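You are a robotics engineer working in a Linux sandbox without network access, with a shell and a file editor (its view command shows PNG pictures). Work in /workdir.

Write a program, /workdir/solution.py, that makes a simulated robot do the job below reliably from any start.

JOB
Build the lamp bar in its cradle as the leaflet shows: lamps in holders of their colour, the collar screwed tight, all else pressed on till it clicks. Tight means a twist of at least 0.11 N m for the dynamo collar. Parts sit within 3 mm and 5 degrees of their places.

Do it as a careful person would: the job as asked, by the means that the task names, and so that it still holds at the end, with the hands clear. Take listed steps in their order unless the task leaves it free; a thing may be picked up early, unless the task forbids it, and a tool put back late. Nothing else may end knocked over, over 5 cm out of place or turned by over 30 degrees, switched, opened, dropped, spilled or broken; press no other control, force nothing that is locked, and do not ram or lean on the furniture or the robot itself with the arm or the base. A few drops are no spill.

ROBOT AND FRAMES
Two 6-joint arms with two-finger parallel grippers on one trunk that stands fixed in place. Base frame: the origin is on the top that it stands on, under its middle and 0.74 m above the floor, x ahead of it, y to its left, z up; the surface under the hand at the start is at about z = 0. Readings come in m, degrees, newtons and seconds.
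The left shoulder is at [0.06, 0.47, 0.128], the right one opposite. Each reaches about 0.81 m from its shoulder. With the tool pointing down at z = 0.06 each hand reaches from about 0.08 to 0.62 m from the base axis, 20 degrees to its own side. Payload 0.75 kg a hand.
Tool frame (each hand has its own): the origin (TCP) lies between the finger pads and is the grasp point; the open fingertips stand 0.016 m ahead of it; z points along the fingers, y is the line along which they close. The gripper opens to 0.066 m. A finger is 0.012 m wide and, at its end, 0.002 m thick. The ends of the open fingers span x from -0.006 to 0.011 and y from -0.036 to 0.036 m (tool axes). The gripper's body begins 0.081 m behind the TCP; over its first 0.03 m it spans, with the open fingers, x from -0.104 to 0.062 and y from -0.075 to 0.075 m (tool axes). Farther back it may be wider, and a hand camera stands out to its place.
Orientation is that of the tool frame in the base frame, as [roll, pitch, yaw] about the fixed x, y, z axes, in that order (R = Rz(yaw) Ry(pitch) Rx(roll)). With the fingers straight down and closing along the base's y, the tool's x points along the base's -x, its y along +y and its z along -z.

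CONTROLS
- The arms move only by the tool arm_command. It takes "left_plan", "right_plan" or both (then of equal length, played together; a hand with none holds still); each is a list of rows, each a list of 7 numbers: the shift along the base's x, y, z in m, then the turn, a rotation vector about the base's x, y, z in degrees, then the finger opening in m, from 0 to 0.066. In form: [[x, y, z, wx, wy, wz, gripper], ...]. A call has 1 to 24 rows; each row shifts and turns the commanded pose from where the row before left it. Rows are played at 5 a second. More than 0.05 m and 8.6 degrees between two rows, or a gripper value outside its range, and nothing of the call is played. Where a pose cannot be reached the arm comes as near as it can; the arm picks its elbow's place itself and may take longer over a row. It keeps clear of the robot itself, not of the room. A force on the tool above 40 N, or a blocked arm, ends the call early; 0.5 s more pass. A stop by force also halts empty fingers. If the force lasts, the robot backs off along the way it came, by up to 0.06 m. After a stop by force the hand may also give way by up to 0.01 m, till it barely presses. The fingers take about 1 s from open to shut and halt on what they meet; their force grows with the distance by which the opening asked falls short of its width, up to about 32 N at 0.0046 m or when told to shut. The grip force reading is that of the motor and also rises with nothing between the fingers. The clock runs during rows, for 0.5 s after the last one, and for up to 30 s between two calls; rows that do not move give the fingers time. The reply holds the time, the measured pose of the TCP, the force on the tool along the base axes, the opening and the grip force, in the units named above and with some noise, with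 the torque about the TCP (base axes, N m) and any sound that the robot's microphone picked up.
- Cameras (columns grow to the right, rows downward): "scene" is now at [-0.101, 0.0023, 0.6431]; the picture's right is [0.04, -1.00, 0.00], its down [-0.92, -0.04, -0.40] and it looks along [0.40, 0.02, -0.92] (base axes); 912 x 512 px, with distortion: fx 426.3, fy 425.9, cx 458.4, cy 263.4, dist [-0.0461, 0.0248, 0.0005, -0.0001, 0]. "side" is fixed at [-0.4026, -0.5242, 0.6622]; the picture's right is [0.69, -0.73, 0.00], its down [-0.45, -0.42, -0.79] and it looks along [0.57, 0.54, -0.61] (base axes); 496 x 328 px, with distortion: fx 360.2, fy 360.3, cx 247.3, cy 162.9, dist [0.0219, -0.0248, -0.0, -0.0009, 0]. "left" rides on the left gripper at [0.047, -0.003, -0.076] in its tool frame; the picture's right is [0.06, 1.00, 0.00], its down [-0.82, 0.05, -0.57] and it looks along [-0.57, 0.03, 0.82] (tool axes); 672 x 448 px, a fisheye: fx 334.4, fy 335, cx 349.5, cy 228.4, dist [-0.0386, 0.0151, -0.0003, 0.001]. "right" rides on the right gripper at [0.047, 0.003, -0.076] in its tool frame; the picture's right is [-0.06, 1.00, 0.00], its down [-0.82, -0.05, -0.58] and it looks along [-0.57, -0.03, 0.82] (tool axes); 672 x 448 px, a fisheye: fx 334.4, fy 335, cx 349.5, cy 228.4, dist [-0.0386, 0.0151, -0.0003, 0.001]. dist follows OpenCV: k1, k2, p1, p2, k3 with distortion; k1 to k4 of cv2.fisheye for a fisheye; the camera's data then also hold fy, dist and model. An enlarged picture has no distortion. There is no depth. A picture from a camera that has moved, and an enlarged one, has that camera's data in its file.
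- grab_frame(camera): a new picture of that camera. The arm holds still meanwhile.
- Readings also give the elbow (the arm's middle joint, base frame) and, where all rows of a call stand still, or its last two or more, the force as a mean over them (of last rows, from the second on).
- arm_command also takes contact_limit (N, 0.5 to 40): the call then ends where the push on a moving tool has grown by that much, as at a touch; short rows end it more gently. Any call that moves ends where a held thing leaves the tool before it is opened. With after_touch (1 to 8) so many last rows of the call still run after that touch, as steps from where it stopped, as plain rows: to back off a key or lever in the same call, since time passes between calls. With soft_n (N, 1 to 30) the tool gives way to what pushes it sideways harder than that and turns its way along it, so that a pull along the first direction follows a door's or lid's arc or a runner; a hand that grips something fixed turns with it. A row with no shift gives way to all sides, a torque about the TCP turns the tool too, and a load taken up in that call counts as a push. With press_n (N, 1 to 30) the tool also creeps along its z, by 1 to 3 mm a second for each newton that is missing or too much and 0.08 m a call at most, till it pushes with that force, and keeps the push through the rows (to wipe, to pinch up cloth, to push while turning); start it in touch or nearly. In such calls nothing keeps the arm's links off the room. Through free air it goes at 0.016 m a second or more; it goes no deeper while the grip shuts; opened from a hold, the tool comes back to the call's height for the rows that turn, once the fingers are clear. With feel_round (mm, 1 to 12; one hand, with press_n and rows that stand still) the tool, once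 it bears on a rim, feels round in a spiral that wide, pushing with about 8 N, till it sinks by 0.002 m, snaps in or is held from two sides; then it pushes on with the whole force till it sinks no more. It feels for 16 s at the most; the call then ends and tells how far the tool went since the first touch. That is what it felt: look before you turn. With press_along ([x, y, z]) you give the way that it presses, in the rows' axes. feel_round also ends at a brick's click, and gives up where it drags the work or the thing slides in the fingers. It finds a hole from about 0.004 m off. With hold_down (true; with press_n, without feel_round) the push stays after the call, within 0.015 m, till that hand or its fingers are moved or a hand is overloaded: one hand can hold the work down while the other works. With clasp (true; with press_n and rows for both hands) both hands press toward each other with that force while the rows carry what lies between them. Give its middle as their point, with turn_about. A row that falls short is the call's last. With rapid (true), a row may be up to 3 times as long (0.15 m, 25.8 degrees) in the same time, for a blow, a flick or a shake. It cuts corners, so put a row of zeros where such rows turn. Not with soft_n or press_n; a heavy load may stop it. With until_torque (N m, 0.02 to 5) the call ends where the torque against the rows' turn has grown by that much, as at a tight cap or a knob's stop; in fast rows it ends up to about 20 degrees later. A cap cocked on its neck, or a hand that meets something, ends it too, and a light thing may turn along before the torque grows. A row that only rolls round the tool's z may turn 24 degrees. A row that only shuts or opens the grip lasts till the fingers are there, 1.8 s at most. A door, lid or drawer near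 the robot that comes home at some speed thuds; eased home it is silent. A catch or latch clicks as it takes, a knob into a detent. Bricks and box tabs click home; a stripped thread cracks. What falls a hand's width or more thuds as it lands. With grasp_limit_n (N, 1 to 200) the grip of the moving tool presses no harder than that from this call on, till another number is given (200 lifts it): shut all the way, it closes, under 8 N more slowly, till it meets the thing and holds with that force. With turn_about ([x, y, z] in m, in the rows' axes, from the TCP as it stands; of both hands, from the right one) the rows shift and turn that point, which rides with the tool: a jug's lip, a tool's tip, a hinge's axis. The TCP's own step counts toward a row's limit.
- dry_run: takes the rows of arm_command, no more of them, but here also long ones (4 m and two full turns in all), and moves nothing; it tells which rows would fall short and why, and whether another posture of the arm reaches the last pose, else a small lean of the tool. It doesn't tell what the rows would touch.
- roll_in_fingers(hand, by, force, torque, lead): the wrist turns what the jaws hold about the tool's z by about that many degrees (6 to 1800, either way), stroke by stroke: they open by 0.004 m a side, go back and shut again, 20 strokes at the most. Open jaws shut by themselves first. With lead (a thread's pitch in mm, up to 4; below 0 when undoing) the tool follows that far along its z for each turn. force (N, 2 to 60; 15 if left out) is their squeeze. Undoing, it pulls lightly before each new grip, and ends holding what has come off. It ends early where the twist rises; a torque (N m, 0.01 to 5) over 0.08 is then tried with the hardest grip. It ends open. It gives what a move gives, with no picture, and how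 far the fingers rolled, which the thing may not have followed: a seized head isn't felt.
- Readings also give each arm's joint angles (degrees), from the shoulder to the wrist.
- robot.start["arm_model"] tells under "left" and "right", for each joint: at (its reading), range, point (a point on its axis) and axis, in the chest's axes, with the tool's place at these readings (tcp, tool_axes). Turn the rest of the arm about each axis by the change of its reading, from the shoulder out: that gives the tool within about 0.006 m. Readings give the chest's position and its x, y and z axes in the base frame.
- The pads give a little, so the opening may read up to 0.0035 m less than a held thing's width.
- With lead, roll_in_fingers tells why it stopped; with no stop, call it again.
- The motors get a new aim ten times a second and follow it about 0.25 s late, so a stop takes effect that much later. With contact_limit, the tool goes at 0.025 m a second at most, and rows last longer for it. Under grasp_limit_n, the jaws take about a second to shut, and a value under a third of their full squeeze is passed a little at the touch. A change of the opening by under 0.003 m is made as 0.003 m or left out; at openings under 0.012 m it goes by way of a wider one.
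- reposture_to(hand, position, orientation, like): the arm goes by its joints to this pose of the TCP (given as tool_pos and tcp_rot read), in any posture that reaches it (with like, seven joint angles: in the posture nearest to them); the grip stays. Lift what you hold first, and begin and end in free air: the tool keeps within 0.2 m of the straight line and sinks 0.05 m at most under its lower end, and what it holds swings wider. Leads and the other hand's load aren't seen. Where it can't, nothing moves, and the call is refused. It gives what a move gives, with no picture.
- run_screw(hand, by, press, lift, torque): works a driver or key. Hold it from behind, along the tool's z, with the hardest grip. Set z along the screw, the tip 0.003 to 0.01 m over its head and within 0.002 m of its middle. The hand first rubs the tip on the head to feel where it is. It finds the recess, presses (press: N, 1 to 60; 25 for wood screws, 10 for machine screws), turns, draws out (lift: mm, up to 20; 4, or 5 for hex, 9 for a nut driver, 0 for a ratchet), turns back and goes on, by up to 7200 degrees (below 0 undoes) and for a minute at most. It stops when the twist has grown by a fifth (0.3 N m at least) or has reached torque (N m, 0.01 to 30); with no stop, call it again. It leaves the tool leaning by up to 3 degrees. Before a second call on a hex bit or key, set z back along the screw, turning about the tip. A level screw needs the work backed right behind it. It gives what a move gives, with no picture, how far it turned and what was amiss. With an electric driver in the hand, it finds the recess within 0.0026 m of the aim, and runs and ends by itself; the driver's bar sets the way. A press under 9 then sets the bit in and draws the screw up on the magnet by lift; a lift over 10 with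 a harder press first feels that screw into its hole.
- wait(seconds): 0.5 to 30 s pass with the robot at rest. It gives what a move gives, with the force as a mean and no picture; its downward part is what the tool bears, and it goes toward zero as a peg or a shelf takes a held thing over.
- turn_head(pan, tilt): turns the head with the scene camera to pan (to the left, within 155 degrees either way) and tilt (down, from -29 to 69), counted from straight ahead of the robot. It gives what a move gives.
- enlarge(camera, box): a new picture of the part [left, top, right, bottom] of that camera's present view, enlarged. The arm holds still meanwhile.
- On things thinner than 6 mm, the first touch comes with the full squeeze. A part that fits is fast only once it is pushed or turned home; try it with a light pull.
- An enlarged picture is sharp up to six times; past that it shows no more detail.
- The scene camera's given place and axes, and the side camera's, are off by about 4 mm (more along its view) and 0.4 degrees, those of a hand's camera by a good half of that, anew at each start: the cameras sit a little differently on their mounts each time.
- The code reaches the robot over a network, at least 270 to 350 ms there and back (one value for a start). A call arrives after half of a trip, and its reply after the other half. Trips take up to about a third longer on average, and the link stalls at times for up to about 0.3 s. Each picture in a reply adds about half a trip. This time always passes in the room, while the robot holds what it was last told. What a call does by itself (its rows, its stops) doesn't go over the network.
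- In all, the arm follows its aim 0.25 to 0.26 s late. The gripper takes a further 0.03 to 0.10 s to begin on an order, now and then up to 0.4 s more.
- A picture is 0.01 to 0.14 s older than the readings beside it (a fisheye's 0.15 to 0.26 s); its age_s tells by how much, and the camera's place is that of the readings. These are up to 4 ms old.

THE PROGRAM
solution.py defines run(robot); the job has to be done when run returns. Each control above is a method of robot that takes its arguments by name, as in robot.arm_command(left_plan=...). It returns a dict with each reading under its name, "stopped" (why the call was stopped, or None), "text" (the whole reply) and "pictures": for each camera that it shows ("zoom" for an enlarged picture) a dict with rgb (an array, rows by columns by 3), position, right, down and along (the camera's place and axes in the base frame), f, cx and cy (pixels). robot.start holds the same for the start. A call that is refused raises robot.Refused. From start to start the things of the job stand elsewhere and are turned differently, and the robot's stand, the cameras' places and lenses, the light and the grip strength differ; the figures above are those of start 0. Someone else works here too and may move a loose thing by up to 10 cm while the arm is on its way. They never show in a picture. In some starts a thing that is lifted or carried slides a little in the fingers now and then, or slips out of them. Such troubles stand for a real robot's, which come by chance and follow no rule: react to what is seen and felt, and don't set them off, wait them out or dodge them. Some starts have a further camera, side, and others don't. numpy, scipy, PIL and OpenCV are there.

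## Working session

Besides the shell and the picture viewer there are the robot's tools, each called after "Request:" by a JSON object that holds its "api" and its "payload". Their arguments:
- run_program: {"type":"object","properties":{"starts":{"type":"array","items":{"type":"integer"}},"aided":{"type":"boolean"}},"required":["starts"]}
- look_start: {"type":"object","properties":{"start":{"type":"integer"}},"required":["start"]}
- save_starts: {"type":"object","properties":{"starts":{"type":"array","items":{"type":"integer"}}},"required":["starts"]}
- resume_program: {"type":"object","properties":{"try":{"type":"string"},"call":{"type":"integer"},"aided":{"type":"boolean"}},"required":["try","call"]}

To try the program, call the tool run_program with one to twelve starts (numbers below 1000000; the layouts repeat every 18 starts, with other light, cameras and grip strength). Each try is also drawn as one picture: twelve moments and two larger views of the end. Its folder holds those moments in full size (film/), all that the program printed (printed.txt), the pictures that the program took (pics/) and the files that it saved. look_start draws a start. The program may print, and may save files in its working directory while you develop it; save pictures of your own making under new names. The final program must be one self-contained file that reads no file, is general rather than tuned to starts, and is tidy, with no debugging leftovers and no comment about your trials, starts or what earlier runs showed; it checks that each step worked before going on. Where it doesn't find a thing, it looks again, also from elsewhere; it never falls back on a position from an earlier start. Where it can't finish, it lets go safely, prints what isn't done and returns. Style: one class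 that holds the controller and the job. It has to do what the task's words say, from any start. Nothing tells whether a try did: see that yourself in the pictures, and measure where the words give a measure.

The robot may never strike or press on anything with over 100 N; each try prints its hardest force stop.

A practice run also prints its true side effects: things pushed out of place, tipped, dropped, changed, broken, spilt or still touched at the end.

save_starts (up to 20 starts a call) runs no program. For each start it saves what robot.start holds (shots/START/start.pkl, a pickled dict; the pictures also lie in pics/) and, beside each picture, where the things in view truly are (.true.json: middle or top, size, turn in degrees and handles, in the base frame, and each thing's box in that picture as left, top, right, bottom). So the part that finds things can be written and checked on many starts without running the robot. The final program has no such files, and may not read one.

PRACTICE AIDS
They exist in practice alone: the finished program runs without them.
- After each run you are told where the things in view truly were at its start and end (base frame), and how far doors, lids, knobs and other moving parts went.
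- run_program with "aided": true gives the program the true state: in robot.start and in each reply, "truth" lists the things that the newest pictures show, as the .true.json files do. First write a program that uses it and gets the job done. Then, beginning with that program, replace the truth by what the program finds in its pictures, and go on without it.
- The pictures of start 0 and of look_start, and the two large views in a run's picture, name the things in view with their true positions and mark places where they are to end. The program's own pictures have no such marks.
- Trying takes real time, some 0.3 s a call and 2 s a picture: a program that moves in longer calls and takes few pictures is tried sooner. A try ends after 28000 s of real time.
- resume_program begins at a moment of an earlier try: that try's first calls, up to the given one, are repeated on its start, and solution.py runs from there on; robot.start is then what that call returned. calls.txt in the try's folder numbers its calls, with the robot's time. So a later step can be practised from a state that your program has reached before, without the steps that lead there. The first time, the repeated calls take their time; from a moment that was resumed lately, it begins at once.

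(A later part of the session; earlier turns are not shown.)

```bash
cd /workdir/dev; cat p5_seeing.py
```

```text
    # ------------------------------------------------------------ looking

    def camera_error(self, camera):
        """What turns a camera's pose as it is read into its true one."""
        if camera == "scene":
            return self.scene_error
        read = self.read_pose(camera) @ self.mount[camera]
        return self.tool(camera) @ self.mount[camera] @ nudge(self.errors[camera][12:]) @ inverse(read)

    def camera_now(self, camera):
        """The camera's wide view as it stands now, without a new picture."""
        wide = self.wide[camera]
        if camera in SIDE:
            wide.read = self.read_pose(camera) @ self.mount[camera]
        wide.pose = self.camera_error(camera) @ wide.read
        return wide

    def look(self, camera, target=None, width=0.2, held=False):
        """A new picture; with a target, which may be held, an enlarged one of about that width around it."""
        if target is None:
            view = make_view(self.call("grab_frame", camera=camera)["pictures"][camera])
            self.wide[camera] = view
        else:
            wide = self.camera_now(camera)
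            size = np.array(wide.rgb.shape[1::-1])
            share = np.clip(width / norm(target - wide.pose[:3, 3]) * wide.focal[0] / size[0], 1 / 6, 0.9)
            corner = np.clip(pixels(wide, target) - share * size / 2, 0, size * (1 - share))
            box = [int(value) for value in (*corner, *(corner + share * size))]
            view = make_view(self.call("enlarge", camera=camera, box=box)["pictures"]["zoom"])
        view.camera, view.pose = camera, self.camera_error(camera) @ view.read
        distance = view.pose[2, 3] / max(-view.pose[2, 2], 0.5) if target is None else norm(target - view.pose[:3, 3])
        self.mask_robot(view, distance if held else np.inf)
        if camera not in self.table_hue:
            self.table_hue[camera] = self.learn_table_hue(view)
        view.grain = view.focal[0] / distance * MM
        view.slack = 2 * MM * (view.pose[:3, 2] if target is None else unit(target - view.pose[:3, 3]))
        view.maps = colour_maps(view, self.table_hue[camera], view.grain)
        view.soft = cv2.GaussianBlur(view.smooth, (0, 0), 0.3 * view.grain)
        if view.grain > 5:
            view.blur = view.grain / 5
            view.smooth = cv2.GaussianBlur(view.smooth, (0, 0), 0.6 * view.blur)
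        return view

    def mask_robot(self, view, within):
        """Marks what is hidden by as much of the robot as is within a distance from the camera."""
        for hand in SIDE:
            tool, margin = self.tool(hand), 0.012 if view.camera == hand else 0.002
            pieces = [carry(tool, piece_points(piece, 5 * MM))
                      for piece in hand_pieces(self.reply[hand + "_gripper_width"])[5 if view.camera == hand else 0:]]
            if view.camera != hand:
                elbow, wrist, _ = arm_links(hand, self.joints(hand) + self.errors[hand][:6])
                ball = 0.035 * np.vstack([circle(8), EZ, -EZ])
                pieces += [np.vstack([start + ball, elbow + ball]) for start in (SHOULDER[hand], wrist)]
            for points in pieces:
                cover(view.free, view, points[norm(points - view.pose[:3, 3]) < within], margin * view.focal[0])
        for thing, pose in self.robot_body():
            hide(view.free, view, thing, pose, within=within)

    def without_held(self, view):
        """A copy of a view in which what the held part hides is marked, too."""
        view = SimpleNamespace(**{**vars(view), "free": view.free.copy()})
        if self.held:
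            hide(view.free, view, PARTS[self.held.kind], self.held_pose(), 3 * view.grain)
        return view

    @staticmethod
    def robot_body():
        return [(TRUNK, np.eye(4))] + [(ARM_FOOT, frame(SHOULDER[hand] * [1, 1, 0])) for hand in SIDE]

    def learn_table_hue(self, view):
        spots = pixels(view, floor_grid(0.01)[15:-15, 20:-20])
        tones = lookup(log_colours(cv2.blur(view.rgb, (3, 3))), spots)[lookup(view.free, spots) > 0.99]
        hue = self.table_hue.get("scene", np.median(tones[:, :2], 0))
        for reach in 0.14, 0.1, 0.08, 0.08:
            hue = np.median(np.vstack([hue, tones[norm(tones[:, :2] - hue) < reach, :2]]), 0)
        return hue

    # ------------------------------------------------------------ the workplace

    def find_bar(self, view):
        """The bar's pose, roughly, from the row of its coloured holders."""
        grid = floor_grid(2 * MM) + HOLDER_Z * MM * EZ
        spots = pixels(view, grid)
        plan = {name: cv2.blur(lookup(view.maps[name] * view.free, spots), (5, 5))
                for name in ("red", "green", "yellow", "pale")}
        options = []
        for heading in np.arange(-45, 46) * DEG:
            score = sum(np.roll(plan[colour], np.int32(np.round([y * np.sin(heading) / 2, -y * np.cos(heading) / 2])),
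                                (0, 1)) for y, colour in HOLDERS + [(0, "pale")])
            score = cv2.blur(score, (3, 3))
            options.append((score.max(), heading, *grid.reshape(-1, 3)[score.argmax(), :2]))
        score, heading, x, y = max(options)
        if score < 3:
            raise Trouble("the bar is not to be seen")
        return frame((x, y, 0), heading * EZ)

    def find_racks(self, view):
        """The racks' poses, roughly, from the dark wood beside the cradle."""
        grid = floor_grid(4 * MM) + 6 * MM * EZ
        wood = view.maps["wood"] * view.free
        cover(wood, view, carry(self.furniture["bar"], FURNITURE["bar"].hull), 2)
        patch = np.stack(np.meshgrid(*[np.arange(-40, 41) * 4 * MM] * 2, [3 * MM], indexing="ij"), -1)[:, :, 0]
        for name in "lamp rack", "plug rack":
            plan, options = lookup(wood, pixels(view, grid)), []
            for heading in np.arange(-90, 90, 3) * DEG:
                gap = FURNITURE[name].solids[0].gap(carry(turned(EZ, -heading), patch))
                score = cv2.filter2D(plan, -1, np.float32((gap < 0) - 0.5 * (gap > 0) * (gap < 0.012)))
                options.append((score.max(), heading, *grid.reshape(-1, 3)[score.argmax(), :2]))
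            _, heading, x, y = max(options)
            self.furniture[name] = frame((x, y, 0), heading * EZ)
            cover(wood, view, carry(self.furniture[name], FURNITURE[name].hull), 1)

    def find_leaflet(self, view):
        """The leaflet's pose from where its foot ends the table's hue."""
        def poses(steps):
            return self.furniture["bar"] @ frame(0.25 * EX) @ flat_steps(steps) @ LEAFLET_LEAN

        def merit(steps):
            shows = [lookup(view.maps["table"], pixels(view, carry(poses(steps), points))).mean(-1)
                     for points in (border * [1, 1 + 2 * reach, 1] - reach * 0.42 * EZ for reach in (0.01, 0.03))]
            hidden = lookup(view.maps["table"], pixels(view, carry(poses(steps), border * [1, 0.98, 1] + 0.004 * EZ)))
            return np.mean(shows, 0) - hidden.mean(-1)

        border = np.vstack([np.linspace(-0.21 * EY, 0.21 * EY, 30)]
                           + [np.linspace(0 * EZ, 0.1 * EZ, 12) + side * 0.21 * EY for side in (1, -1)])
        self.leaflet = poses(best_guess(merit, (0.02, 0.02, 4 * DEG), first=3000)[0])

    def fit_furniture(self, views, with_camera):
        """Lays the outlines of the racks, and with the camera's own error also the bar's, on the pictures."""
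        names = list(FURNITURE)

        def sightings(numbers):
            error = moved(self.wide["scene"].pose, numbers[:6]) @ inverse(self.wide["scene"].pose)
            return [(view, inverse(error @ view.pose) @ self.furniture[name] @ flat_steps(steps), FURNITURE[name])
                    for view in views for name, steps in zip(names, numbers[6:].reshape(-1, 3))]

        spread = np.array([4 * MM, 4 * MM, 7 * MM] + [0.4 * DEG] * 3 + [10 * MM, 10 * MM, 3 * DEG] * 3)
        spread[:9] *= 1 if with_camera else 1e-4
        numbers = fit_edges(sightings, spread, (12, 9, 6, 4, 3, 2))[0]
        for name, steps in zip(names, numbers[6:].reshape(-1, 3)):
            self.furniture[name] = self.furniture[name] @ flat_steps(steps)
        error = moved(self.wide["scene"].pose, numbers[:6]) @ inverse(self.wide["scene"].pose)
        self.scene_error = error @ self.scene_error
        for view in views + [self.wide["scene"]]:
            view.pose = self.scene_error @ view.read

    def map_workplace(self):
        """Finds the racks and the leaflet; at first also the bar, and calibrates the head's camera on them."""
        view, first = self.look("scene"), not self.furniture
        if first:
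            self.furniture["bar"] = self.find_bar(view)
        self.find_racks(view)
        self.fit_furniture([self.look("scene", (self.furniture["bar"] @ [x, y, 0, 1])[:3], 0.36)
                            for x in (0.0, 0.13) for y in (0.16, -0.12)], with_camera=first)
        self.find_leaflet(view)

    # ------------------------------------------------------------ calibrating the arms

    def locate_camera(self, hand):
        """Measures a hand camera's true pose on the furniture, and with it learns the arm's errors anew."""
        view, joints = self.look(hand), self.joints(hand)
        for part in self.loose:
            hide(view.free, view, PARTS[part.kind], part.pose, 2)
        doubt = np.array([6 * MM] * 3 + [2.5 * DEG] * 3) / (1 + len(self.fixes[hand])) ** 0.7
        bar = self.furniture["bar"]
        rough = best_guess(lambda steps: likeness(view, SOCKETS, view.pose @ inverse(view.pose @ nudge(steps)) @ bar),
                           doubt, first=2000)[0]

        def sightings(steps):
            return [(view, inverse(view.pose @ nudge(steps)) @ pose, FURNITURE[name])
                    for name, pose in self.furniture.items()]

        steps, information, share = fit_edges(sightings, 3 * doubt, (8, 6, 4, 3, 2, 2), rough)
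        self.trace("camera", steps / ([MM] * 3 + [DEG] * 3), share)
        if share < 0.3:
            return
        scatter = np.linalg.inv(information) + np.diag([0.25 * MM] * 3 + [0.06 * DEG] * 3) ** 2
        slack = inverse(tool_pose(hand, joints)) @ self.read_pose(hand)
        self.fixes[hand].append((joints, slack, view.pose @ nudge(steps), np.linalg.cholesky(np.linalg.inv(scatter)).T))
        self.learn_errors(hand)

    def learn_errors(self, hand):
        joints, slack, seen, weights = map(np.array, zip(*self.fixes[hand]))

        def misses(scaled):
            errors = scaled * self.ARM_SPREAD
            camera = self.true_pose(hand, joints, errors) @ slack @ self.mount[hand] @ nudge(errors[12:])
            return np.append(weights @ difference(np.eye(4), inverse(seen) @ camera)[..., None], scaled)

        fit = least_squares(misses, self.errors[hand] / self.ARM_SPREAD, loss="soft_l1", f_scale=2.5)
        self.errors[hand] = fit.x * self.ARM_SPREAD

    def calibrate_arm(self, hand):
        """Looks at the furniture from postures that differ in every joint."""
        side = -SIDE[hand]
        for x, y, z, heading, lean, roll in CALIBRATION_POSES:
            place = (self.furniture["bar"] @ [x, side * y, z, 1])[:3]
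            tool = leaning(place, bearing(SHOULDER[hand] - place) + side * heading * DEG, lean * DEG, side * roll * DEG)
            joints = self.postures(hand, tool)[0]
            if joint_room(joints) > 2 * DEG and self.clearance(hand, joints[None], 0.066, self.surroundings()) > 0.02:
                with suppress(Trouble):
                    self.travel(hand, joints)
                    self.locate_camera(hand)
        self.park(hand)
        if len(self.fixes[hand]) < 4:
            raise Trouble(f"the {hand} arm could not be calibrated")

    # ------------------------------------------------------------ finding the parts

    def fixtures(self):
        return [(FURNITURE[name], pose) for name, pose in self.furniture.items()]

    def supports(self):
        """What a loose part may lie on, besides the table."""
        return self.fixtures() + [(PARTS[part.kind], part.pose) for part in self.fitted]

    def come_to_rest(self, thing, pose, eye):
        """Slides a pose along the line of sight till the thing rests on the table or on another support."""
        sight = unit(eye - middle_of(thing, pose))
        poses = shifted(pose, np.outer(np.arange(-0.025, 0.045, 0.5 * MM), sight))
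        points = carry(poses, thing.cloud)
        clear = (self.gaps(points, self.supports()).min(1) > -1.2 * MM) & (points[..., 2].min(1) > -0.25 * MM)
        return poses[np.argmax(clear)] if clear.any() else pose

    def may_lean(self, thing, pose):
        """Whether a thing lies so near to an edge of a support that it may be propped up on it."""
        feet = (carry(pose, thing.cloud) * [1, 1, 0])[::3, None] + 4 * MM * circle(6)
        heights = np.arange(3, 30, 3) * MM
        solid = self.gaps(feet.reshape(-1, 1, 3) + heights[:, None] * EZ, self.supports()) < 0
        return bool(np.ptp(solid.sum(1)) > 0)

    def rest_doubts(self, kind, pose, shift, turn):
        """The ways in which a resting part's pose may be off."""
        axis, leans = pose[:3, 2], self.may_lean(PARTS[kind], pose)
        if abs(axis[2]) > 0.7:
            turns = [turn * axis] * (kind in FITTING_TURNS) + [7 * DEG * EX, 7 * DEG * EY] * leans
        else:
            roll = 45 * DEG * (kind == "dynamo") + 18 * DEG * (kind == "blinker" and leans)
            turns = [turn * EZ, (9 if leans else 0.3) * DEG * unit(np.cross(EZ, axis)), roll * axis]
        return doubts(np.diag([shift, shift, shift * (0.8 if leans else 0.4)]), [way for way in turns if way.any()])

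    def refit(self, view, kind, pose, shift, tries):
        """A resting part's pose, near a given one, as a view shows it, and its merit."""
        for _ in range(1 + self.may_lean(PARTS[kind], pose)):
            pose, merit = locate([view], PARTS[kind], pose, self.rest_doubts(kind, pose, shift, 8 * DEG), tries)
        return pose, merit

    def match(self, view, spot, kind, propped=False):
        """The merit and pose of a kind of part that best explains what shows near a spot.

        The part is taken to rest as it would on a level, or else to be propped up at any slant.
        """
        thing, eye = PARTS[kind], view.pose[:3, 3]
        if propped:
            slants = self.chance.random((24, 3)) * [360, 60 if kind == "propeller" else 180, 360]
            starts = [(*slant, -0.15) for slant in slants]
            ways = doubts((4 * MM + 0.2 * thing.radius) * np.eye(3)[:2], 20 * DEG * np.eye(3))
        else:
            starts = [(90 * k, *rest) for rest in RESTS[kind] for k in range(4 if rest[0] == 90 else 1)]
            ways = doubts(5 * MM * np.eye(3)[:2], [30 * DEG * EZ])
        options = []
        for heading, tilt, roll, odds in starts:
            rest = turned(EZ, heading * DEG) @ turned(EY, tilt * DEG) @ turned(EZ, roll * DEG) @ frame(-thing.middle)
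            height = BOARD_Z * MM if propped else -carry(rest, thing.hull)[:, 2].min()
            posed = varied(thing, shifted(rest, spot + (eye - spot) * (height - spot[2]) / (eye[2] - spot[2])), ways)
            steps, merit = best_guess(lambda steps: likeness(view, thing, posed(steps)), np.ones(len(ways)), 150, 3)
            options.append((merit + odds, odds, posed(steps)))
        options.sort(key=lambda option: -option[0])
        results = []
        for merit, odds, pose in options[:8 if propped else 4]:
            if merit > options[0][0] - 0.2:
                pose, merit = self.refit(view, kind, self.come_to_rest(thing, pose, eye), 1.5 * MM, 300)
                results.append((merit + odds, self.come_to_rest(thing, pose, eye)))
        return max(results, key=lambda result: result[0])

    def unexplained(self, view):
        """For each colour, where it shows on the table though nothing known is there."""
        open_ = np.zeros_like(view.free)
        edge = 0.96 * np.linspace(TABLE, np.roll(TABLE, 1, 0), 20).reshape(-1, 3)
        cover(open_, view, carry(self.furniture["bar"], edge), value=1)
        open_ *= view.free
        cover(open_, view, carry(self.leaflet, LEAFLET.hull), 2 * view.grain)
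        hide(open_, view, SOCKETS, self.furniture["bar"], 2.5 * view.grain)
        for part in self.loose + self.fitted:
            hide(open_, view, PARTS[part.kind], part.pose, 2.5 * view.grain)
        off_board = np.ones_like(open_)
        cover(off_board, view, carry(self.furniture["bar"], BOARD.rims[:, :3]), 3 * view.grain)
        shown = {**view.maps, "grey": view.maps["grey"] * np.maximum(off_board, view.maps["white"] > 0.8)}
        return {colour: np.uint8(shown[colour] * open_ > 0.5) for colour in KINDS_BY_COLOUR}

    def survey(self, camera="scene", least=1.15, fallen=True):
        """Brings the list of loose parts up to date: drops those that are gone and identifies new ones.

        With fallen, a part that is missing is also looked for at any slant.
        """
        view = self.look(camera)
        self.loose = [part for part in self.loose if not self.is_gone(view, part)]
        closeups, tried = [], np.ones(view.free.shape, np.uint8)
        for _ in range(32):
            masks = self.unexplained(view)
            wanted = [colour for colour, kinds in KINDS_BY_COLOUR.items() if any(map(self.still_needed, kinds))]
            depths = {colour: cv2.distanceTransform(masks[colour] * tried, cv2.DIST_L2, 3) for colour in wanted}
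            colour = max(depths, key=lambda name: depths[name].max(), default=None)
            if not colour or depths[colour].max() < max(3.5 * view.grain, 1.5):
                break
            row, column = np.unravel_index(depths[colour].argmax(), tried.shape)
            labels = cv2.connectedComponents(masks[colour])[1]
            blob = np.argwhere(labels == labels[row, column])[:, ::-1]
            near = blob[norm(blob - [column, row]) < 18 * view.grain]
            merit, pose, kind, closeup = 0, None, None, None
            for propped, other in product([False, True], filter(self.still_needed, KINDS_BY_COLOUR[colour])):
                if other == "propeller" and np.ptp(blob, axis=0).max() < (40 if propped else 70) * view.grain:
                    continue
                if propped and not (fallen and merit < 1.4 and self.is_missing(other)):
                    continue
                spot = on_level(view, (blob if other == "propeller" else near).mean(0), 0.012)
                seen_in = self.closeup(camera, closeups, spot, 0.085 if other == "propeller" else 0.04)
                found = self.match(seen_in, spot, other, propped)
                if found[0] > merit:
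                    (merit, pose), kind, closeup = found, other, seen_in
            cv2.circle(tried, (int(column), int(row)), int(6 * view.grain), 0, -1)
            kind and self.trace("found", closeup, kind, pose, pose, merit, pose[:3, 3] / MM)
            if merit > least:
                self.loose.append(Part(kind, pose, merit, likeness(view, PARTS[kind], pose)))
            else:
                tried[tuple((blob if np.ptp(blob, axis=0).max() > 170 * view.grain else near).T[::-1])] = 0
        for kind in KIT:
            ranked = sorted(self.loose_parts(kind), key=lambda part: part.failures * 0.2 - part.merit)
            self.loose = [part for part in self.loose if part not in ranked[self.still_needed(kind):]]

    def look_in_seat(self, kind, seat):
        """The pose and merit of the part that best explains what stands in a seat, at whatever height."""
        view = self.look("scene", seat[:3, 3] + 0.025 * EZ)
        ways = doubts([0.6 * MM * EX, 0.6 * MM * EY, 3 * MM * EZ], [3 * DEG * EX, 3 * DEG * EY])
        pose, merit = max((locate([view], PARTS[kind], shifted(seat, height * MM * EZ), ways)
                           for height in np.arange(1, STAGES[kind][-1], 5)), key=lambda found: found[1])
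        self.trace("inseat", view, kind, pose, seat, merit)
        return pose, merit

    def built_up(self, parts):
        """The board with parts on it as one thing, in the bar's frame."""
        return shape(BOARD, *FITTINGS, *[placed(solid, (inverse(self.furniture["bar"]) @ part.pose)[:3, 3])
                                         for part in parts for solid in PARTS[part.kind].solids])

    def board_is_level(self):
        """Whether the board lies in its cradle as it should, rather than caught on the rim or elsewhere."""
        bar, thing = self.furniture["bar"], self.built_up(self.fitted)
        views = [self.without_held(self.look("scene", self.seat(y, 30)[:3, 3], 0.26)) for y in (100, -100)]
        for view in views:
            view.slack = np.zeros(3)
        ways = doubts([0.4 * MM * EX, 0.6 * MM * EY], [DEG * bar[:3, 1], 0.1 * DEG * EZ])
        shares = [lay_on_edges(views, thing, bar @ pose, ways, (4, 3, 2, 2))[1] for pose in BOARD_POSES]
        self.trace("board", np.array(shares) * 100)
        return shares[0] > 0.22 and max(shares) < 1.15 * shares[0] + 0.02

    def loose_parts(self, kind):
        return [part for part in self.loose if part.kind == kind]

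    def still_needed(self, kind):
        return KIT[kind] - sum(part.kind == kind for part in self.fitted)

    def is_missing(self, kind):
        return len(self.loose_parts(kind)) < self.still_needed(kind)

    def closeup(self, camera, closeups, spot, radius):
        """An enlarged picture that takes in a spot; one of those given, if it does."""
        for view in closeups[-3:]:
            if lookup(np.ones_like(view.free), pixels(view, spot + radius * circle(8))).min() > 0.99:
                return view
        closeups[:] = closeups[-2:] + [self.look(camera, spot, max(0.26 if camera == "scene" else 0, 3.8 * radius))]
        return closeups[-1]

    @staticmethod
    def is_gone(view, part):
        thing = PARTS[part.kind]
        in_view = lookup(view.free, pixels(view, carry(part.pose, thing.cloud))).mean() > 0.8
        return in_view and likeness(view, thing, part.pose) < part.shows - 0.2

    def search(self, kind):
        """Looks for a kind of part: again from the head, and then with the hands from all over the table."""
        for hand in SIDE:
            self.park(hand)
        self.survey()
        for (x, y), hand in product(LOOKOUTS, SIDE):
            if self.loose_parts(kind):
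                return
            place = np.array([x, -SIDE[hand] * y, 0.2])
            with suppress(Trouble):
                tool = leaning(place, bearing(SHOULDER[hand] - place), -12 * DEG, 0)
                self.travel(hand, self.posture(hand, tool, self.PARKED))
                self.survey(hand, 1.05)
            self.park(hand)
        if not self.loose_parts(kind):
            self.survey(least=0.9)
        if not self.loose_parts(kind):
            raise Trouble(f"no {kind} is to be found")
```

```bash
cd /workdir/dev; cat p2_shapes.py; cat p3_vision.py
```

```text
# ---------------------------------------------------------------- shapes


def signed_gap(*beyond):
    """The distance to a solid (negative inside) from how far points lie beyond each pair of its faces."""
    return np.sqrt(sum(np.maximum(b, 0) ** 2 for b in beyond)) + np.minimum(np.max(beyond, 0), 0)


def lathe(colour, profile, x=0, y=0, weight=1.0):
    """A solid of revolution about z; the profile runs as (radius, z) from its bottom to its top."""
    profile, centre = np.array(profile, float) * MM, np.array([x, y, 0]) * MM
    steps = np.diff(profile, axis=0)
    normals = unit(np.stack([steps[:, 1], -steps[:, 0]], -1))
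    ring = circle(int(np.clip(profile[:, 0].max() / (0.35 * MM), 8, 32)))
    skin, sides, rims = [], [], []
    for start, step, normal in zip(profile, steps, normals):
        count = int(norm(step) / (1.5 * MM)) + 1
        for radius, z in start + np.outer((np.arange(count) + 0.5) / count, step):
            sides.append((radius, z, *normal))
            area = np.full((len(ring), 1), radius * norm(step) / count)
            skin.append(np.hstack([centre + radius * ring + z * EZ, normal[0] * ring + normal[1] * EZ, area]))
    for (radius, z), lower, upper in zip(profile[1:], normals, normals[1:]):
        rims.append(np.hstack([centre + radius * ring + z * EZ, np.cross(EZ, ring),
                               lower[0] * ring + lower[1] * EZ, upper[0] * ring + upper[1] * EZ]))
    heights = profile[1:-1, 1] + np.arange(len(profile) - 2) * 1e-9

    def gap(points):
        z = points[..., 2]
        out = np.hypot(points[..., 0] - centre[0], points[..., 1] - centre[1]) - np.interp(z, heights, profile[1:-1, 0])
        return signed_gap(out, np.maximum(profile[0, 1] - z, z - profile[-1, 1]))

    return SimpleNamespace(colour=colour, weight=weight, centre=centre, skin=np.vstack(skin), gap=gap,
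                           sides=np.array(sides), rims=np.vstack(rims))


def rod(colour, radius, bottom, top, **more):
    return lathe(colour, [(0, bottom), (radius, bottom), (radius, top), (0, top)], **more)


def block(colour, half_x, half_y, bottom, top, x=0, y=0, spacing=1.5, weight=1.0):
    half = np.array([half_x, half_y, (top - bottom) / 2]) * MM
    centre = np.array([x, y, (top + bottom) / 2]) * MM
    counts = (2 * half / (spacing * MM)).astype(int) + 1
    ticks = [np.outer((np.arange(n) + 0.5) / n * 2 - 1, axis) * half for n, axis in zip(counts, np.eye(3))]
    skin, rims = [], []
    for k in range(3):
        first, second = np.eye(3)[k - 1], np.eye(3)[k - 2]
        face = (ticks[k - 1][:, None] + ticks[k - 2]).reshape(-1, 3)
        for a in (1, -1):
            normal = a * np.eye(3)[k]
            skin.append(np.hstack([centre + face + normal * half, np.tile([*normal, MM ** 2], (len(face), 1))]))
            for b in (1, -1):
                faces = np.tile(np.concatenate([np.eye(3)[k], a * first, b * second]), (counts[k], 1))
                rims.append(np.hstack([centre + ticks[k] + (a * first + b * second) * half, faces]))
    return SimpleNamespace(colour=colour, weight=weight, centre=centre, skin=np.vstack(skin), sides=np.zeros((0, 4)),
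                           gap=lambda points: signed_gap(*np.moveaxis(abs(points - centre) - half, -1, 0)),
                           rims=np.vstack(rims))


def blade(heading):
    """One twisted blade of the propeller, spanned between its high and its low edge; beneath it counts as solid."""
    stations = np.array([8, 25.1, 50.2, 68.2, 75.3]) * MM
    edges = np.array([[[3.6, 9.6, 12, 10.75, 6.5], [12, 13.3, 11.9, 10.3, 9.45]],
                      [[-3.6, -9.1, -9.1, -5, 0.5], [4.8, 3.4, 4.75, 6.2, 7.85]]]) * MM
    axes = turned(EZ, heading)[:3, :3]

    def chord(radius):
        radius = np.clip(radius, stations[0], stations[-1])
        return [np.stack([radius, *[np.interp(radius, stations, row) for row in edge]], -1) @ axes.T for edge in edges]

    def gap(points):
        high, low = chord(points @ axes[:, 0])
        flat = (high - low) * [1, 1, 0]
        off = points - low - np.clip(dot(points - low, flat) / dot(flat, flat), 0, 1)[..., None] * (high - low)
        return signed_gap(norm(off[..., :2]) - 0.4 * MM, np.maximum(off[..., 2] - 0.4 * MM, -points[..., 2]))

    high, low = chord(np.linspace(11.5, 74.5, 28) * MM)
    across, area = unit(high - low), norm(high - low)[:, None] * MM / 2
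    face = np.cross(axes[:, 0], across)
    skin = [np.hstack([low + share * (high - low), side * face, area]) for share in (0.2, 0.5, 0.8) for side in (1, -1)]
    skin += [np.hstack([high, across, area / 3]), np.hstack([low, -across, area / 3])]
    rims = [np.hstack([edge, unit(np.gradient(edge, axis=0)), face, -face]) for edge in (high, low)]
    return SimpleNamespace(colour="pale", weight=0.5, centre=np.zeros(3), skin=np.vstack(skin), sides=np.zeros((0, 4)),
                           gap=gap, rims=np.vstack(rims))


def placed(solid, shift):
    """A copy of a solid, shifted."""
    copy = SimpleNamespace(**vars(solid))
    copy.centre, copy.gap = solid.centre + shift, lambda points: solid.gap(points - shift)
    copy.skin, copy.rims = solid.skin + np.pad(shift, (0, 4)), solid.rims + np.pad(shift, (0, 9))
    return copy


def shrunk(thing, by):
    return SimpleNamespace(hull=thing.hull, gap=lambda points: thing.gap(points) + by)


def shape(*solids, creases=True):
    """Solids joined into one thing, with a sample of its skin to compare with the colours in a picture."""
    chance, spots = np.random.default_rng(0), []
    for solid in solids:
        covered = np.any([other.gap(solid.skin[:, :3] + 0.5 * MM * solid.skin[:, 3:6]) < 0
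                          for other in solids if other is not solid], 0)
        share = solid.skin[:, 6] * np.where(covered, 1e-6, 1)
        count = int(30 + 130 * min(solid.weight, 1))
        picks = np.searchsorted(np.cumsum(share) / share.sum(), (np.arange(count) + chance.random(count)) / count)
        spots.append(solid.skin[picks, :6])
    skin = np.vstack([np.vstack([solid.skin[:, :3], solid.rims[:, :3]]) for solid in solids])
    hull, middle = skin[ConvexHull(skin).vertices], np.average(solids[0].skin[:, :3], 0, solids[0].skin[:, 6])
    return SimpleNamespace(solids=solids, spots=spots, creases=creases, hull=hull, middle=middle,
                           radius=norm(hull - middle).max(), cloud=np.vstack([hull, np.vstack(spots)[:, :3]]),
                           gap=lambda points: np.min([solid.gap(points) for solid in solids], 0))


def outline(thing, eye):
    """Points and directions of the edges that show from an eye, all in the thing's own frame."""
    points, tangents, trust = [], [], []
    for solid in thing.solids:
        spot, along, first, second = np.split(solid.rims, 4, axis=1)
        sharp = thing.creases & (dot(first, second) < 0.3)
        first, second = dot(first, eye - spot) > 0, dot(second, eye - spot) > 0
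        shows = (first != second) | (first & second & sharp)
        points.append(spot[shows])
        tangents.append(along[shows])
        trust.append(np.where(first != second, 1, 0.5)[shows])
        radius, z, outward, upward = solid.sides[solid.sides[:, 2] > 0.05].T
        sight = eye - solid.centre
        cosine = (radius - upward * (sight[2] - z) / outward) / norm(sight[:2])
        shows = abs(cosine) < 1
        for side in (1, -1):
            angle = np.arctan2(sight[1], sight[0]) + side * np.arccos(cosine[shows])
            ray = np.stack([np.cos(angle), np.sin(angle), 0 * angle], -1)
            spot = solid.centre + radius[shows, None] * ray + z[shows, None] * EZ
            points.append(spot)
            tangents.append(unit(np.cross(outward[shows, None] * ray + upward[shows, None] * EZ, eye - spot)))
            trust.append(np.ones(len(spot)))
    points, tangents, trust = np.vstack(points), np.vstack(tangents), np.concatenate(trust)
    way = points[:, None] + unit(eye - points)[:, None] * (np.geomspace(0.6, 60, 20) * MM)[:, None]
    shows = np.min([solid.gap(way).min(1) for solid in thing.solids if solid.colour != "glass"], 0) > -0.2 * MM
    return points[shows], tangents[shows], trust[shows]


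BOARD_Z, HOLDER_Z, BOSS_Z = 22, 29.8, 32
HOLDERS = [(85, "yellow"), (125, "green"), (165, "red"), (-85, "yellow"), (-125, "green"), (-165, "red")]
FITTINGS = [rod(colour, 8.85, BOARD_Z, HOLDER_Z, y=y, weight=0.15) for y, colour in HOLDERS]
FITTINGS.append(rod("pale", 14.7, BOARD_Z, BOSS_Z, weight=0.15))
BOARD = block("board", 20.8, 185, 12, BOARD_Z, spacing=8)
# The board is loose in its cradle. It lies level, or else with a long side or an end caught on the rim.
BOARD_POSES = [np.eye(4)] + [
    frame(edge - side * back, side * angle * DEG * axis) @ frame(-edge) for side in (1, -1)
    for edge, back, axis, angle in [(np.array([side * 20.8, 0, 7.8]) * MM, 3 * MM * EX, EY, 15),
                                    (np.array([0, side * 185, 7.8]) * MM, MM * EY, -EX, 1.7)]]
FURNITURE = {
    "bar": shape(block("wood", 36.8, 199, 0, 7.8, spacing=14), BOARD, *FITTINGS,
                 *[block("wood", 5.5, 69.6, 7.8, 18.6, x=x, spacing=12) for x in (27.2, -27.2)],
                 *[block("wood", 15.2, 5.7, 7.8, 18.3, y=y, spacing=12) for y in (191.3, -191.3)], creases=False),
    "lamp rack": shape(block("wood", 50, 130, 0, 6, spacing=12), block("wood", 14, 126, 6, 18, x=-28, spacing=12),
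                       *[rod("dark", 4.05, 17.9, 18, x=-28, y=42 * k - 105) for k in range(6)], creases=False),
    "plug rack": shape(block("wood", 35, 110, 0, 6, spacing=12), block("wood", 18, 45, 6, 16, y=60, spacing=12),
                       creases=False)}
SOCKETS = shape(*FITTINGS)
LEAFLET, LEAFLET_LEAN = shape(block("pale", 1, 210, 0, 300, spacing=12), creases=False), turned(EY, 30 * DEG)
# The table's corners, from the bar. Walls stand behind it and to its left, another workplace to its right.
TABLE, NEIGHBOUR_HEIGHT = np.array([(0.45, 0.6, 0), (0.45, -0.6, 0), (-0.31, -0.6, 0), (-0.31, 0.6, 0)]), 0.33
TRUNK = shape(rod("dark", 54, 0, 45), block("dark", 33, 30, 45, 105, spacing=20),
              *[rod("dark", 28, z, z + 50, x=25 - 0.3 * z) for z in range(105, 500, 50)])
ARM_FOOT = shape(rod("dark", 113, 0, 22), rod("dark", 90, 22, 130), rod("dark", 62, 130, 150),
                 block("dark", 60, 55, 0, 80, x=-140, spacing=20))

BLADES = [blade(heading * DEG) for heading in (60, 180, 300)]
PARTS = {
    "dynamo": shape(rod("metal", 12, 5, 30), rod("dark", 12, 0, 5, weight=0.25),
                    rod("brass", 4.5, 30, 34, weight=0.1), rod("metal", 2, 34, 62, weight=0.35),
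                    *[rod("brass", 1.6, -8.5, 0, y=y, weight=0.1) for y in (6, -6)]),
    "collar": shape(lathe("orange", [(0, 0), (19.3, 0), (19.3, 41), (19, 43), (0, 43)]),
                    rod("dark", 6.2, 43, 43.05, weight=0.2), rod("dark", 14, -0.05, 0, weight=0.2)),
    "blinker": shape(block("blue", 6.65, 8.9, 0.1, 21.9),
                     *[rod("brass", 1.4, -4.7, 0, y=y, weight=0.15) for y in (4.5, -4.5)]),
    "lens": shape(lathe("glass", [(0, 8), (11.9, 8), (11.9, 26), (10, 30.5), (5.5, 33.5), (0, 34)]),
                  rod("white", 12.3, 0, 8, weight=0.6), rod("glass", 9.5, -0.05, 8.05, weight=0)),
    "propeller": shape(rod("pale", 9, 0, 16), rod("dark", 2.6, 16, 16.05, weight=0.02), *BLADES),
    "cap": shape(lathe("red", [(0, 0), (9, 0), (9, 9), (7.95, 14.3), (6.3, 18), (3.5, 21.6), (0, 23.6)])),
    **{colour + " lamp": shape(lathe(colour, [(0, 0), (7.03, 0), (7.03, 13), (5.9, 16.55), (3, 18.7), (0, 18.9)]),
                               lathe("metal", [(0, -11), (2.4, -11), (3.25, -10), (3.25, 0), (0, 0)], weight=0.3))
       for colour in ("red", "green", "yellow")}}
KIT = {kind: 6 if kind == "lens" else 2 if "lamp" in kind else 1 for kind in PARTS}
# How each part may come to rest: its axis' angle from upright and its roll about that axis, in degrees,
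# and what is taken off the merit of such a pose for being unlikely.
RESTS = {**dict.fromkeys(PARTS, [(90, 0, 0), (0, 0, -0.12)]), "dynamo": [(90, 0, 0)], "propeller": [(0, 0, 0)],
         "blinker": [(90, 0, 0), (90, 90, 0), (180, 0, -0.1)], "collar": [(0, 0, 0), (90, 0, -0.1), (180, 0, -0.1)]}
STANDING = ("collar", "propeller")
# Where along its axis each part may be pinched, and how wide it is there.
PINCH = {**dict.fromkeys(PARTS, (0, 13, 14)), "dynamo": (0, 30, 24), "collar": (20, 43, 38), "blinker": (0, 21, 18),
         "lens": (6, 25, 24), "propeller": (2, 16, 18), "cap": (0, 11, 18)}
# How much worse each part's hold is measured when the hand's camera sees it from the top, not from the side.
TOP_VIEW_COST = {**dict.fromkeys(PARTS, 1.2), "lens": 0.6, "dynamo": 0.3, "collar": 0, "propeller": 0.3}
# The turns about its axis in which a part fits its place, where not every one does.
FITTING_TURNS = {"dynamo": (0, 180), "blinker": (0, 180), "propeller": (0, 120, 240)}
# The leaflet's steps: each part's place along the bar and the height at which it seats.
STEPS = [[("dynamo", 0, 32.5)], [("collar", 0, 23.5)], [("blinker", -50, BOARD_Z)],
         [(colour + " lamp", y, HOLDER_Z) for y, colour in HOLDERS], [("lens", y, BOARD_Z) for y, _ in HOLDERS],
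         [("propeller", 0, 68.5)], [("cap", 0, 85)]]
# The heights above its seat at which a part is lined up, each a little short of something it has to get past.
STAGES = {**dict.fromkeys(PARTS, [14]), "dynamo": [11.5], "collar": [74, 55, 44, 30, 16], "blinker": [8],
          "lens": [30, 11], "propeller": [29], "cap": [13]}
# How far above its seat a part that has found its way in may still resist.
CATCH = {**dict.fromkeys(PARTS, 7), "dynamo": 6, "collar": 10, "blinker": 2.7, "lens": 5, "propeller": 24, "cap": 5}
# Offsets at which a seat is tried, along the hand camera's line of sight and across it.
SEARCH = [(0, 0), (0, 0), (1.8, 0), (-1.8, 0), (0, 1.4), (0, -1.4)]
# ---------------------------------------------------------------- pictures

# Hues as (log red/green, log blue/green), counted from the hue of the table top.
HUES = {"table": [(0, 0), (0.02, -0.15)], "wood": [(0.12, 0.07), (0.25, 0.03)], "grey": [(-0.14, 0.24)],
        "red": [(0.35, 0.24), (0.6, 0.15), (0.95, 0.1)], "green": [(-0.43, -0.03), (-0.8, -0.3)],
        "yellow": [(-0.1, -0.35), (0.03, -0.5), (0.06, -0.95)], "blue": [(-0.4, 0.66)],
        "orange": [(0.22, -0.2), (0.42, -0.35), (0.52, -0.7)]}
KINDS_BY_COLOUR = {"red": ["red lamp", "cap"], "green": ["green lamp"], "yellow": ["yellow lamp"],
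                   "orange": ["collar"], "blue": ["blinker"], "grey": ["lens", "dynamo", "propeller"]}


def project(view, local):
    """Pixels of points that are given in the camera's own frame."""
    flat = local[..., :2] / np.maximum(local[..., 2:], 1e-3)
    if view.model == "fisheye":
        off = norm(local[..., :2])[..., None] + 1e-12
        angle = np.arctan2(off, local[..., 2:])
        flat = local[..., :2] / off * angle * np.polyval([*view.dist[::-1], 1], angle ** 2)
    elif view.model == "radial":
        k1, k2, p1, p2, k3 = view.dist
        square, x, y = np.minimum(dot(flat, flat), 4)[..., None], flat[..., :1], flat[..., 1:]
        skew = np.concatenate([2 * p1 * x * y + p2 * (square + 2 * x * x),
                               2 * p2 * x * y + p1 * (square + 2 * y * y)], -1)
        flat = flat * np.polyval([k3, k2, k1, 1], square) + skew
    return flat * view.focal + view.centre


def pixels(view, points):
    return project(view, (points - view.pose[:3, 3]) @ view.pose[:3, :3])


def lookup(image, spots):
    """The image's values at pixels (... x 2), zero outside of it."""
    flat = np.asarray(spots, np.float32).reshape(-1, 2)
    rows = np.resize(flat, (len(flat) // 1000 + 1, 1000, 2))
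    values = cv2.remap(image, rows, None, cv2.INTER_LINEAR)
    return values.reshape(-1, *image.shape[2:])[:len(flat)].reshape(spots.shape[:-1] + image.shape[2:])


def log_colours(rgb):
    """Hue (two numbers) and brightness of each pixel."""
    red, green, blue = np.moveaxis(np.log(rgb + np.float32(10)), -1, 0)
    return np.stack([red - green, blue - green, (red + green + blue) / 3], -1)


def colour_maps(view, table_hue, grain):
    """For each colour of the shapes, how well each pixel matches it; grain is the pixels to a millimetre."""
    tone = log_colours(cv2.GaussianBlur(view.rgb.astype(np.float32), (0, 0), max(0.5, 0.15 * grain)))
    first, second = tone[..., 0] - np.float32(table_hue[0]), tone[..., 1] - np.float32(table_hue[1])
    gaps = {name: np.min([np.hypot(first - a, second - b) for a, b in hues], 0) for name, hues in HUES.items()}
    nearest = np.min(list(gaps.values()), 0)
    maps = {name: np.exp((nearest - gap) * 25) for name, gap in gaps.items()}
    total = sum(maps.values())
    maps = {name: share / total for name, share in maps.items()}
    table = (maps["table"] > 0.7) & (view.free > 0)
    light = tone[..., 2] - (np.median(tone[..., 2][table]) if table.mean() > 0.05 else 4.75)
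    maps["dark"] = (1 - ramp(light, -0.7, -0.4)) * (1 - maps["wood"])
    maps["brass"] = maps["yellow"] + maps["orange"]
    maps["board"] = maps["grey"] * (1 - ramp(light, 0, 0.2))
    maps["metal"] = maps["grey"] * ramp(light, -0.75, -0.5)
    maps["pale"] = maps["grey"] * ramp(light, -0.3, -0.1)
    window = (2 * int(14 * grain) + 1,) * 2
    around = cv2.blur(maps["pale"] * light, window) / (cv2.blur(maps["pale"], window) + 1e-4)
    brighter = ramp(light - around, -0.02, 0.12)
    maps["white"] = maps["pale"] * (0.4 + 0.6 * brighter)
    maps["glass"] = maps["grey"] * ramp(light, -0.55, -0.35) * (1 - 0.5 * brighter)
    return {name: share.astype(np.float32) for name, share in maps.items()}


def cover(mask, view, points, margin=0, value=0):
    """Paints over the convex outline of points."""
    local = (points - view.pose[:3, 3]) @ view.pose[:3, :3]
    local = local[local[:, 2] > 0.02]
    if len(local) > 2:
        hull = cv2.convexHull(np.int32(np.clip(project(view, local), -9999, 9999).round()))
        cv2.fillConvexPoly(mask, hull, value)
        if margin >= 1:
            cv2.polylines(mask, [hull], True, value, 2 * int(margin))


def hide(mask, view, thing, pose, margin=0, within=np.inf):
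    """Paints over a thing, or over as much of it as is within a distance from the camera."""
    for solid in thing.solids:
        points = carry(pose, np.vstack([solid.skin[::3, :3], solid.rims[:, :3]]))
        cover(mask, view, points[norm(points - view.pose[:3, 3]) < within], margin)


def likeness(view, thing, poses, halo=1.5 * MM):
    """For each pose, how well the thing's colours show inside its outline and not around it (up to 1)."""
    local = inverse(view.pose) @ poses
    total = weights = 0
    for solid, spots in zip(thing.solids, thing.spots):
        points = carry(local, spots[:, :3])
        normals = spots[:, 3:] @ np.swapaxes(local[..., :3, :3], -1, -2)
        facing = -dot(normals, unit(points))
        inner, outer = project(view, points), project(view, points + halo * normals)
        front = np.maximum(facing, 0)
        inside = front * lookup(view.free, inner)
        beside = (abs(facing) < 0.3) * lookup(view.free, outer)
        colour = view.maps[solid.colour]
        match = dot(inside, lookup(colour, inner)) / (inside.sum(-1) + 0.1 * front.sum(-1) + 1e-6) * 1.1
        spill = dot(beside, lookup(colour, outer)) / (beside.sum(-1) + 1)
        total, weights = total + solid.weight * (match - 0.6 * spill), weights + solid.weight
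    return total / weights


def best_guess(merit, spread, first=600, rounds=5):
    """The steps, drawn within about the spread of zero, for which the merit is highest."""
    chance, spread = np.random.default_rng(1), np.asarray(spread, float)
    steps = chance.normal(size=(first, len(spread))) * spread
    steps[0] = 0
    for round_ in range(rounds + 1):
        merits = merit(steps) - 0.004 * dot(steps / (spread + 1e-9), steps / (spread + 1e-9))
        order = np.argsort(-merits)[:8]
        if round_ == rounds:
            return steps[order[0]], merits[order[0]]
        jitter = chance.normal(size=(112, len(spread))) * spread * 0.4 * 0.65 ** round_
        steps = np.vstack([steps[order], np.repeat(steps[order], 14, 0) + jitter])


def drawn_outline(view, local, thing):
    """The outline's points, their pixels, the directions across it there and how sure each is to show."""
    points, tangents, trust = outline(thing, inverse(local)[:3, 3])
    spots = project(view, carry(local, points))
    along = project(view, carry(local, points + 0.1 * MM * tangents)) - spots
    return points, spots, unit(along[:, ::-1] * [1, -1]), trust * (carry(local, points)[:, 2] > 0.02)


def edge_merit(view, thing, pose):
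    """A function that tells, for poses near the given one, how much of the outline lies on edges (up to 1)."""
    points, _, across, trust = drawn_outline(view, inverse(view.pose) @ pose, thing)
    points, across, trust = (values[::len(points) // 150 + 1] for values in (points, across, trust))
    step = across * max(0.45 * view.grain, 1)

    def merit(poses):
        spots = pixels(view, carry(poses, points))
        ahead, behind = lookup(view.soft, spots + step), lookup(view.soft, spots - step)
        edge, seen = norm(ahead - behind) / (norm(ahead + behind) / 2 + 60), lookup(view.free, spots) * trust
        return dot(seen, 1 - np.exp(-edge / 0.09)) / (seen.sum(-1) + 0.1 * trust.sum() + 1e-6) * 1.1

    return merit


def find_edges(view, local, thing, reach):
    """Pairs the thing's outline with the strongest edges within reach (pixels) across it."""
    points, spots, across, trust = drawn_outline(view, local, thing)
    offsets = np.linspace(-reach, reach, int(4 * reach) + 5)
    line = spots[:, None] + across[:, None] * offsets[:, None]
    seen = lookup(view.free, line).min(1) > 0.99
    gap = across[:, None] * view.blur
    edge = norm(lookup(view.smooth, line + gap) - lookup(view.smooth, line - gap))
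    peak = np.argmax((edge * np.exp(-0.5 * (offsets / reach) ** 2))[:, 1:-1], 1) + 1
    before, top, after = (edge[np.arange(len(peak)), peak + k] for k in (-1, 0, 1))
    found = seen & (top >= before) & (top >= after) & (top > 6)
    offset = offsets[peak] + (offsets[1] - offsets[0]) * (before - after) / np.minimum(
        2 * (before - 2 * top + after), -1e-6)
    weight = trust * np.minimum(top / 25, 1)
    return SimpleNamespace(points=points[found], spots=(spots + across * offset[:, None])[found],
                           across=across[found], weight=weight[found], seen=trust[seen].sum())


def fit_edges(sightings, spread, reaches, start=None):
    """Adjusts numbers, each expected within its spread of zero, till outlines lie on the pictures' edges.

    sightings(numbers) lists (view, the thing's pose in the camera's frame, thing); reaches are in
    units of each view's blur. Gives the numbers, their information matrix and the share of the
    outlines that found an edge.
    """
    spread = np.asarray(spread, float)
    numbers = np.zeros(len(spread)) if start is None else start
    for reach in reaches:
        pairs = [find_edges(view, local, thing, reach * view.blur) for view, local, thing in sightings(numbers)]

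        def misses(values):
            return np.concatenate([dot(project(view, carry(local, pair.points)) - pair.spots, pair.across) / view.blur
                                   for (view, local, _), pair in zip(sightings(values), pairs)])

        miss, trust = misses(numbers), np.concatenate([pair.weight for pair in pairs])
        slopes = np.stack([(misses(numbers + step) - miss) / 0.01 for step in np.diag(spread) * 0.01], -1)
        for scale in (0.5, 0.3, 0.2):
            weight = trust / (1 + (miss / (scale * reach)) ** 2) / max(0.6, 0.25 * reach) ** 2
            information = slopes.T @ (slopes * weight[:, None]) + np.eye(len(spread))
            step = -np.linalg.solve(information, slopes.T @ (miss * weight) + numbers / spread)
            numbers, miss = numbers + step * spread, miss + slopes @ step
    share = trust[abs(miss) < 0.8].sum() / (sum(pair.seen for pair in pairs) + 5)
    return numbers, information / np.outer(spread, spread), share


def make_view(picture):
    """A picture with its camera, as read; free marks the pixels that nothing known hides."""
    axes = Rotation.from_matrix(np.column_stack([picture["right"], picture["down"], picture["along"]]))
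    view = SimpleNamespace(
        rgb=picture["rgb"], model=picture.get("model"), dist=picture.get("dist"),
        focal=np.array([picture["f"], picture.get("fy", picture["f"])]),
        centre=np.array([picture["cx"], picture["cy"]]), read=frame(picture["position"], axes.as_rotvec()),
        free=np.ones(picture["rgb"].shape[:2], np.float32), blur=1.0)
    view.pose = view.read
    view.smooth = cv2.GaussianBlur(view.rgb.astype(np.float32), (0, 0), 0.8)
    return view


def floor_grid(spacing):
    """Points (rows x columns x 3) on the table's plane, all over the robot's surroundings."""
    x, y = np.meshgrid(np.arange(-0.12, 0.72, spacing), np.arange(-0.6, 0.6, spacing), indexing="ij")
    return np.stack([x, y, 0 * x], -1)


def flat_steps(steps):
    """Poses from three numbers each: a shift along x and y and a turn about z."""
    return frame(steps * [1, 1, 0], steps * [0, 0, 1])


def on_level(view, pixel, height):
    """The point at a height that shows at a pixel."""
    def point(place):
        return np.append(place, height)

    ahead = view.pose[:3, 3] + view.pose[:3, 2] * (height - view.pose[2, 3]) / min(view.pose[2, 2], -0.3)
    return point(least_squares(lambda place: pixels(view, point(place)) - pixel, ahead[:2], x_scale=0.01).x)


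def doubts(shifts=(), turns=()):
    return np.array([[*shift, 0, 0, 0] for shift in shifts] + [[0, 0, 0, *turn] for turn in turns])


def varied(thing, pose, ways):
    """A function that gives poses from multiples of doubts: shifts and turns about the thing's middle."""
    middle = pose @ frame(thing.middle)
    return lambda steps: moved(middle, steps @ ways) @ frame(-thing.middle)


def lay_on_edges(views, thing, pose, ways, reaches, start=None):
    """The pose, within the doubts, at which a thing's outline lies on edges; and the share of it that does.

    Each view may show the thing displaced by about its slack.
    """
    def sightings(steps):
        return [(view, inverse(view.pose) @ shifted(posed(steps[:len(ways)]), step * view.slack), thing)
                for view, step in zip(views, steps[len(ways):])]

    posed = varied(thing, pose, ways)
    start = np.append(np.zeros(len(ways)) if start is None else start, np.zeros(len(views)))
    steps, _, share = fit_edges(sightings, np.ones(len(start)), reaches, start)
    return posed(steps[:len(ways)]), share - 0.004 * steps @ steps


def merit_in(views, thing, pose):
    """A function that tells, for poses near the given one, how well colours and edges fit (up to 2 a view)."""
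    on_edges = [edge_merit(view, thing, pose) for view in views]
    return lambda poses: sum(likeness(view, thing, poses) + merit(poses) for view, merit in zip(views, on_edges))


def locate(views, thing, pose, ways, tries=600):
    """A thing's pose within the doubts, and its merit."""
    posed, merit = varied(thing, pose, ways), merit_in(views, thing, pose)
    steps = best_guess(lambda steps: merit(posed(steps)), np.ones(len(ways)), tries)[0]
    pose = lay_on_edges(views, thing, pose, ways, (4, 3, 2), steps)[0]
    return pose, merit_in(views, thing, pose)(pose) - 0.004 * steps @ steps


def locate_held(views, kind, pose, tool):
    """The pose of a part that is pinched about where it was, or else has slid or swung between the fingers."""
    thing, (x, y, z) = PARTS[kind], tool[:3, :3].T
    twist = (4 if kind == "propeller" else 0.7) * DEG

    def play(slide, swing):
        return doubts([slide * x, 0.5 * MM * y, slide * z], [swing * y, twist * x, twist * z])

    options = []
    for slide, swing, spread in [(2, 0, 1.5)] + [(4, swing, 5) for swing in (0, -12, 12, -26, 26)]:
        found = varied(thing, pose, doubts(turns=[y]))(np.array([swing * DEG]))
        found = locate(views, thing, found, play(slide * MM, spread * DEG))[0]
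        found, share = lay_on_edges(views, thing, found, play(1.5 * MM, spread * DEG), (5, 4, 3, 2, 2))
        change = difference(pose @ frame(thing.middle), found @ frame(thing.middle))
        unlikely = 0.008 * norm(change[:3]) / MM + 0.005 * norm(change[3:]) / DEG + 0.06 * bool(options)
        options.append((share + 0.3 * merit_in(views, thing, found)(found) - unlikely, found))
    return max(options, key=lambda option: option[0])[1]


def followed(before, after, points, step):
    """What share of a step some points have made between two views."""
    shares, first = np.linspace(0, 1, 11), pixels(before, points)
    spots = pixels(after, points + np.outer(shares, step)[:, None])
    seen = lookup(before.free, first) * lookup(after.free, spots).min(0)
    return shares[np.argmin(norm(lookup(after.smooth, spots) - lookup(before.smooth, first)) @ seen)]


def pin_roll(view, pose):
    """The dynamo's turn about its axis, from the step between its two pins, and how well they repeat."""
    near = np.zeros_like(view.free)
    cover(near, view, carry(pose, np.vstack([0.012 * circle(12) + z * EZ for z in (0, -0.01)])), value=1)
    brass = cv2.GaussianBlur(view.maps["brass"] * near, (0, 0), 0.3 * view.grain)
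    spots, rolls = np.argwhere(brass > 0.05)[:, ::-1], np.arange(-90, 90, 0.25) * DEG
    pins = pixels(view, carry(pose @ turned(EZ, rolls), np.array([[0, 6, -4], [0, -6, -4]]) * MM))
    shown = lookup(brass, spots)
    repeats = lookup(brass, spots + (pins[:, 0] - pins[:, 1])[:, None]) @ shown / (shown @ shown / 2 + 1)
    return rolls[repeats.argmax()], repeats.max()
```

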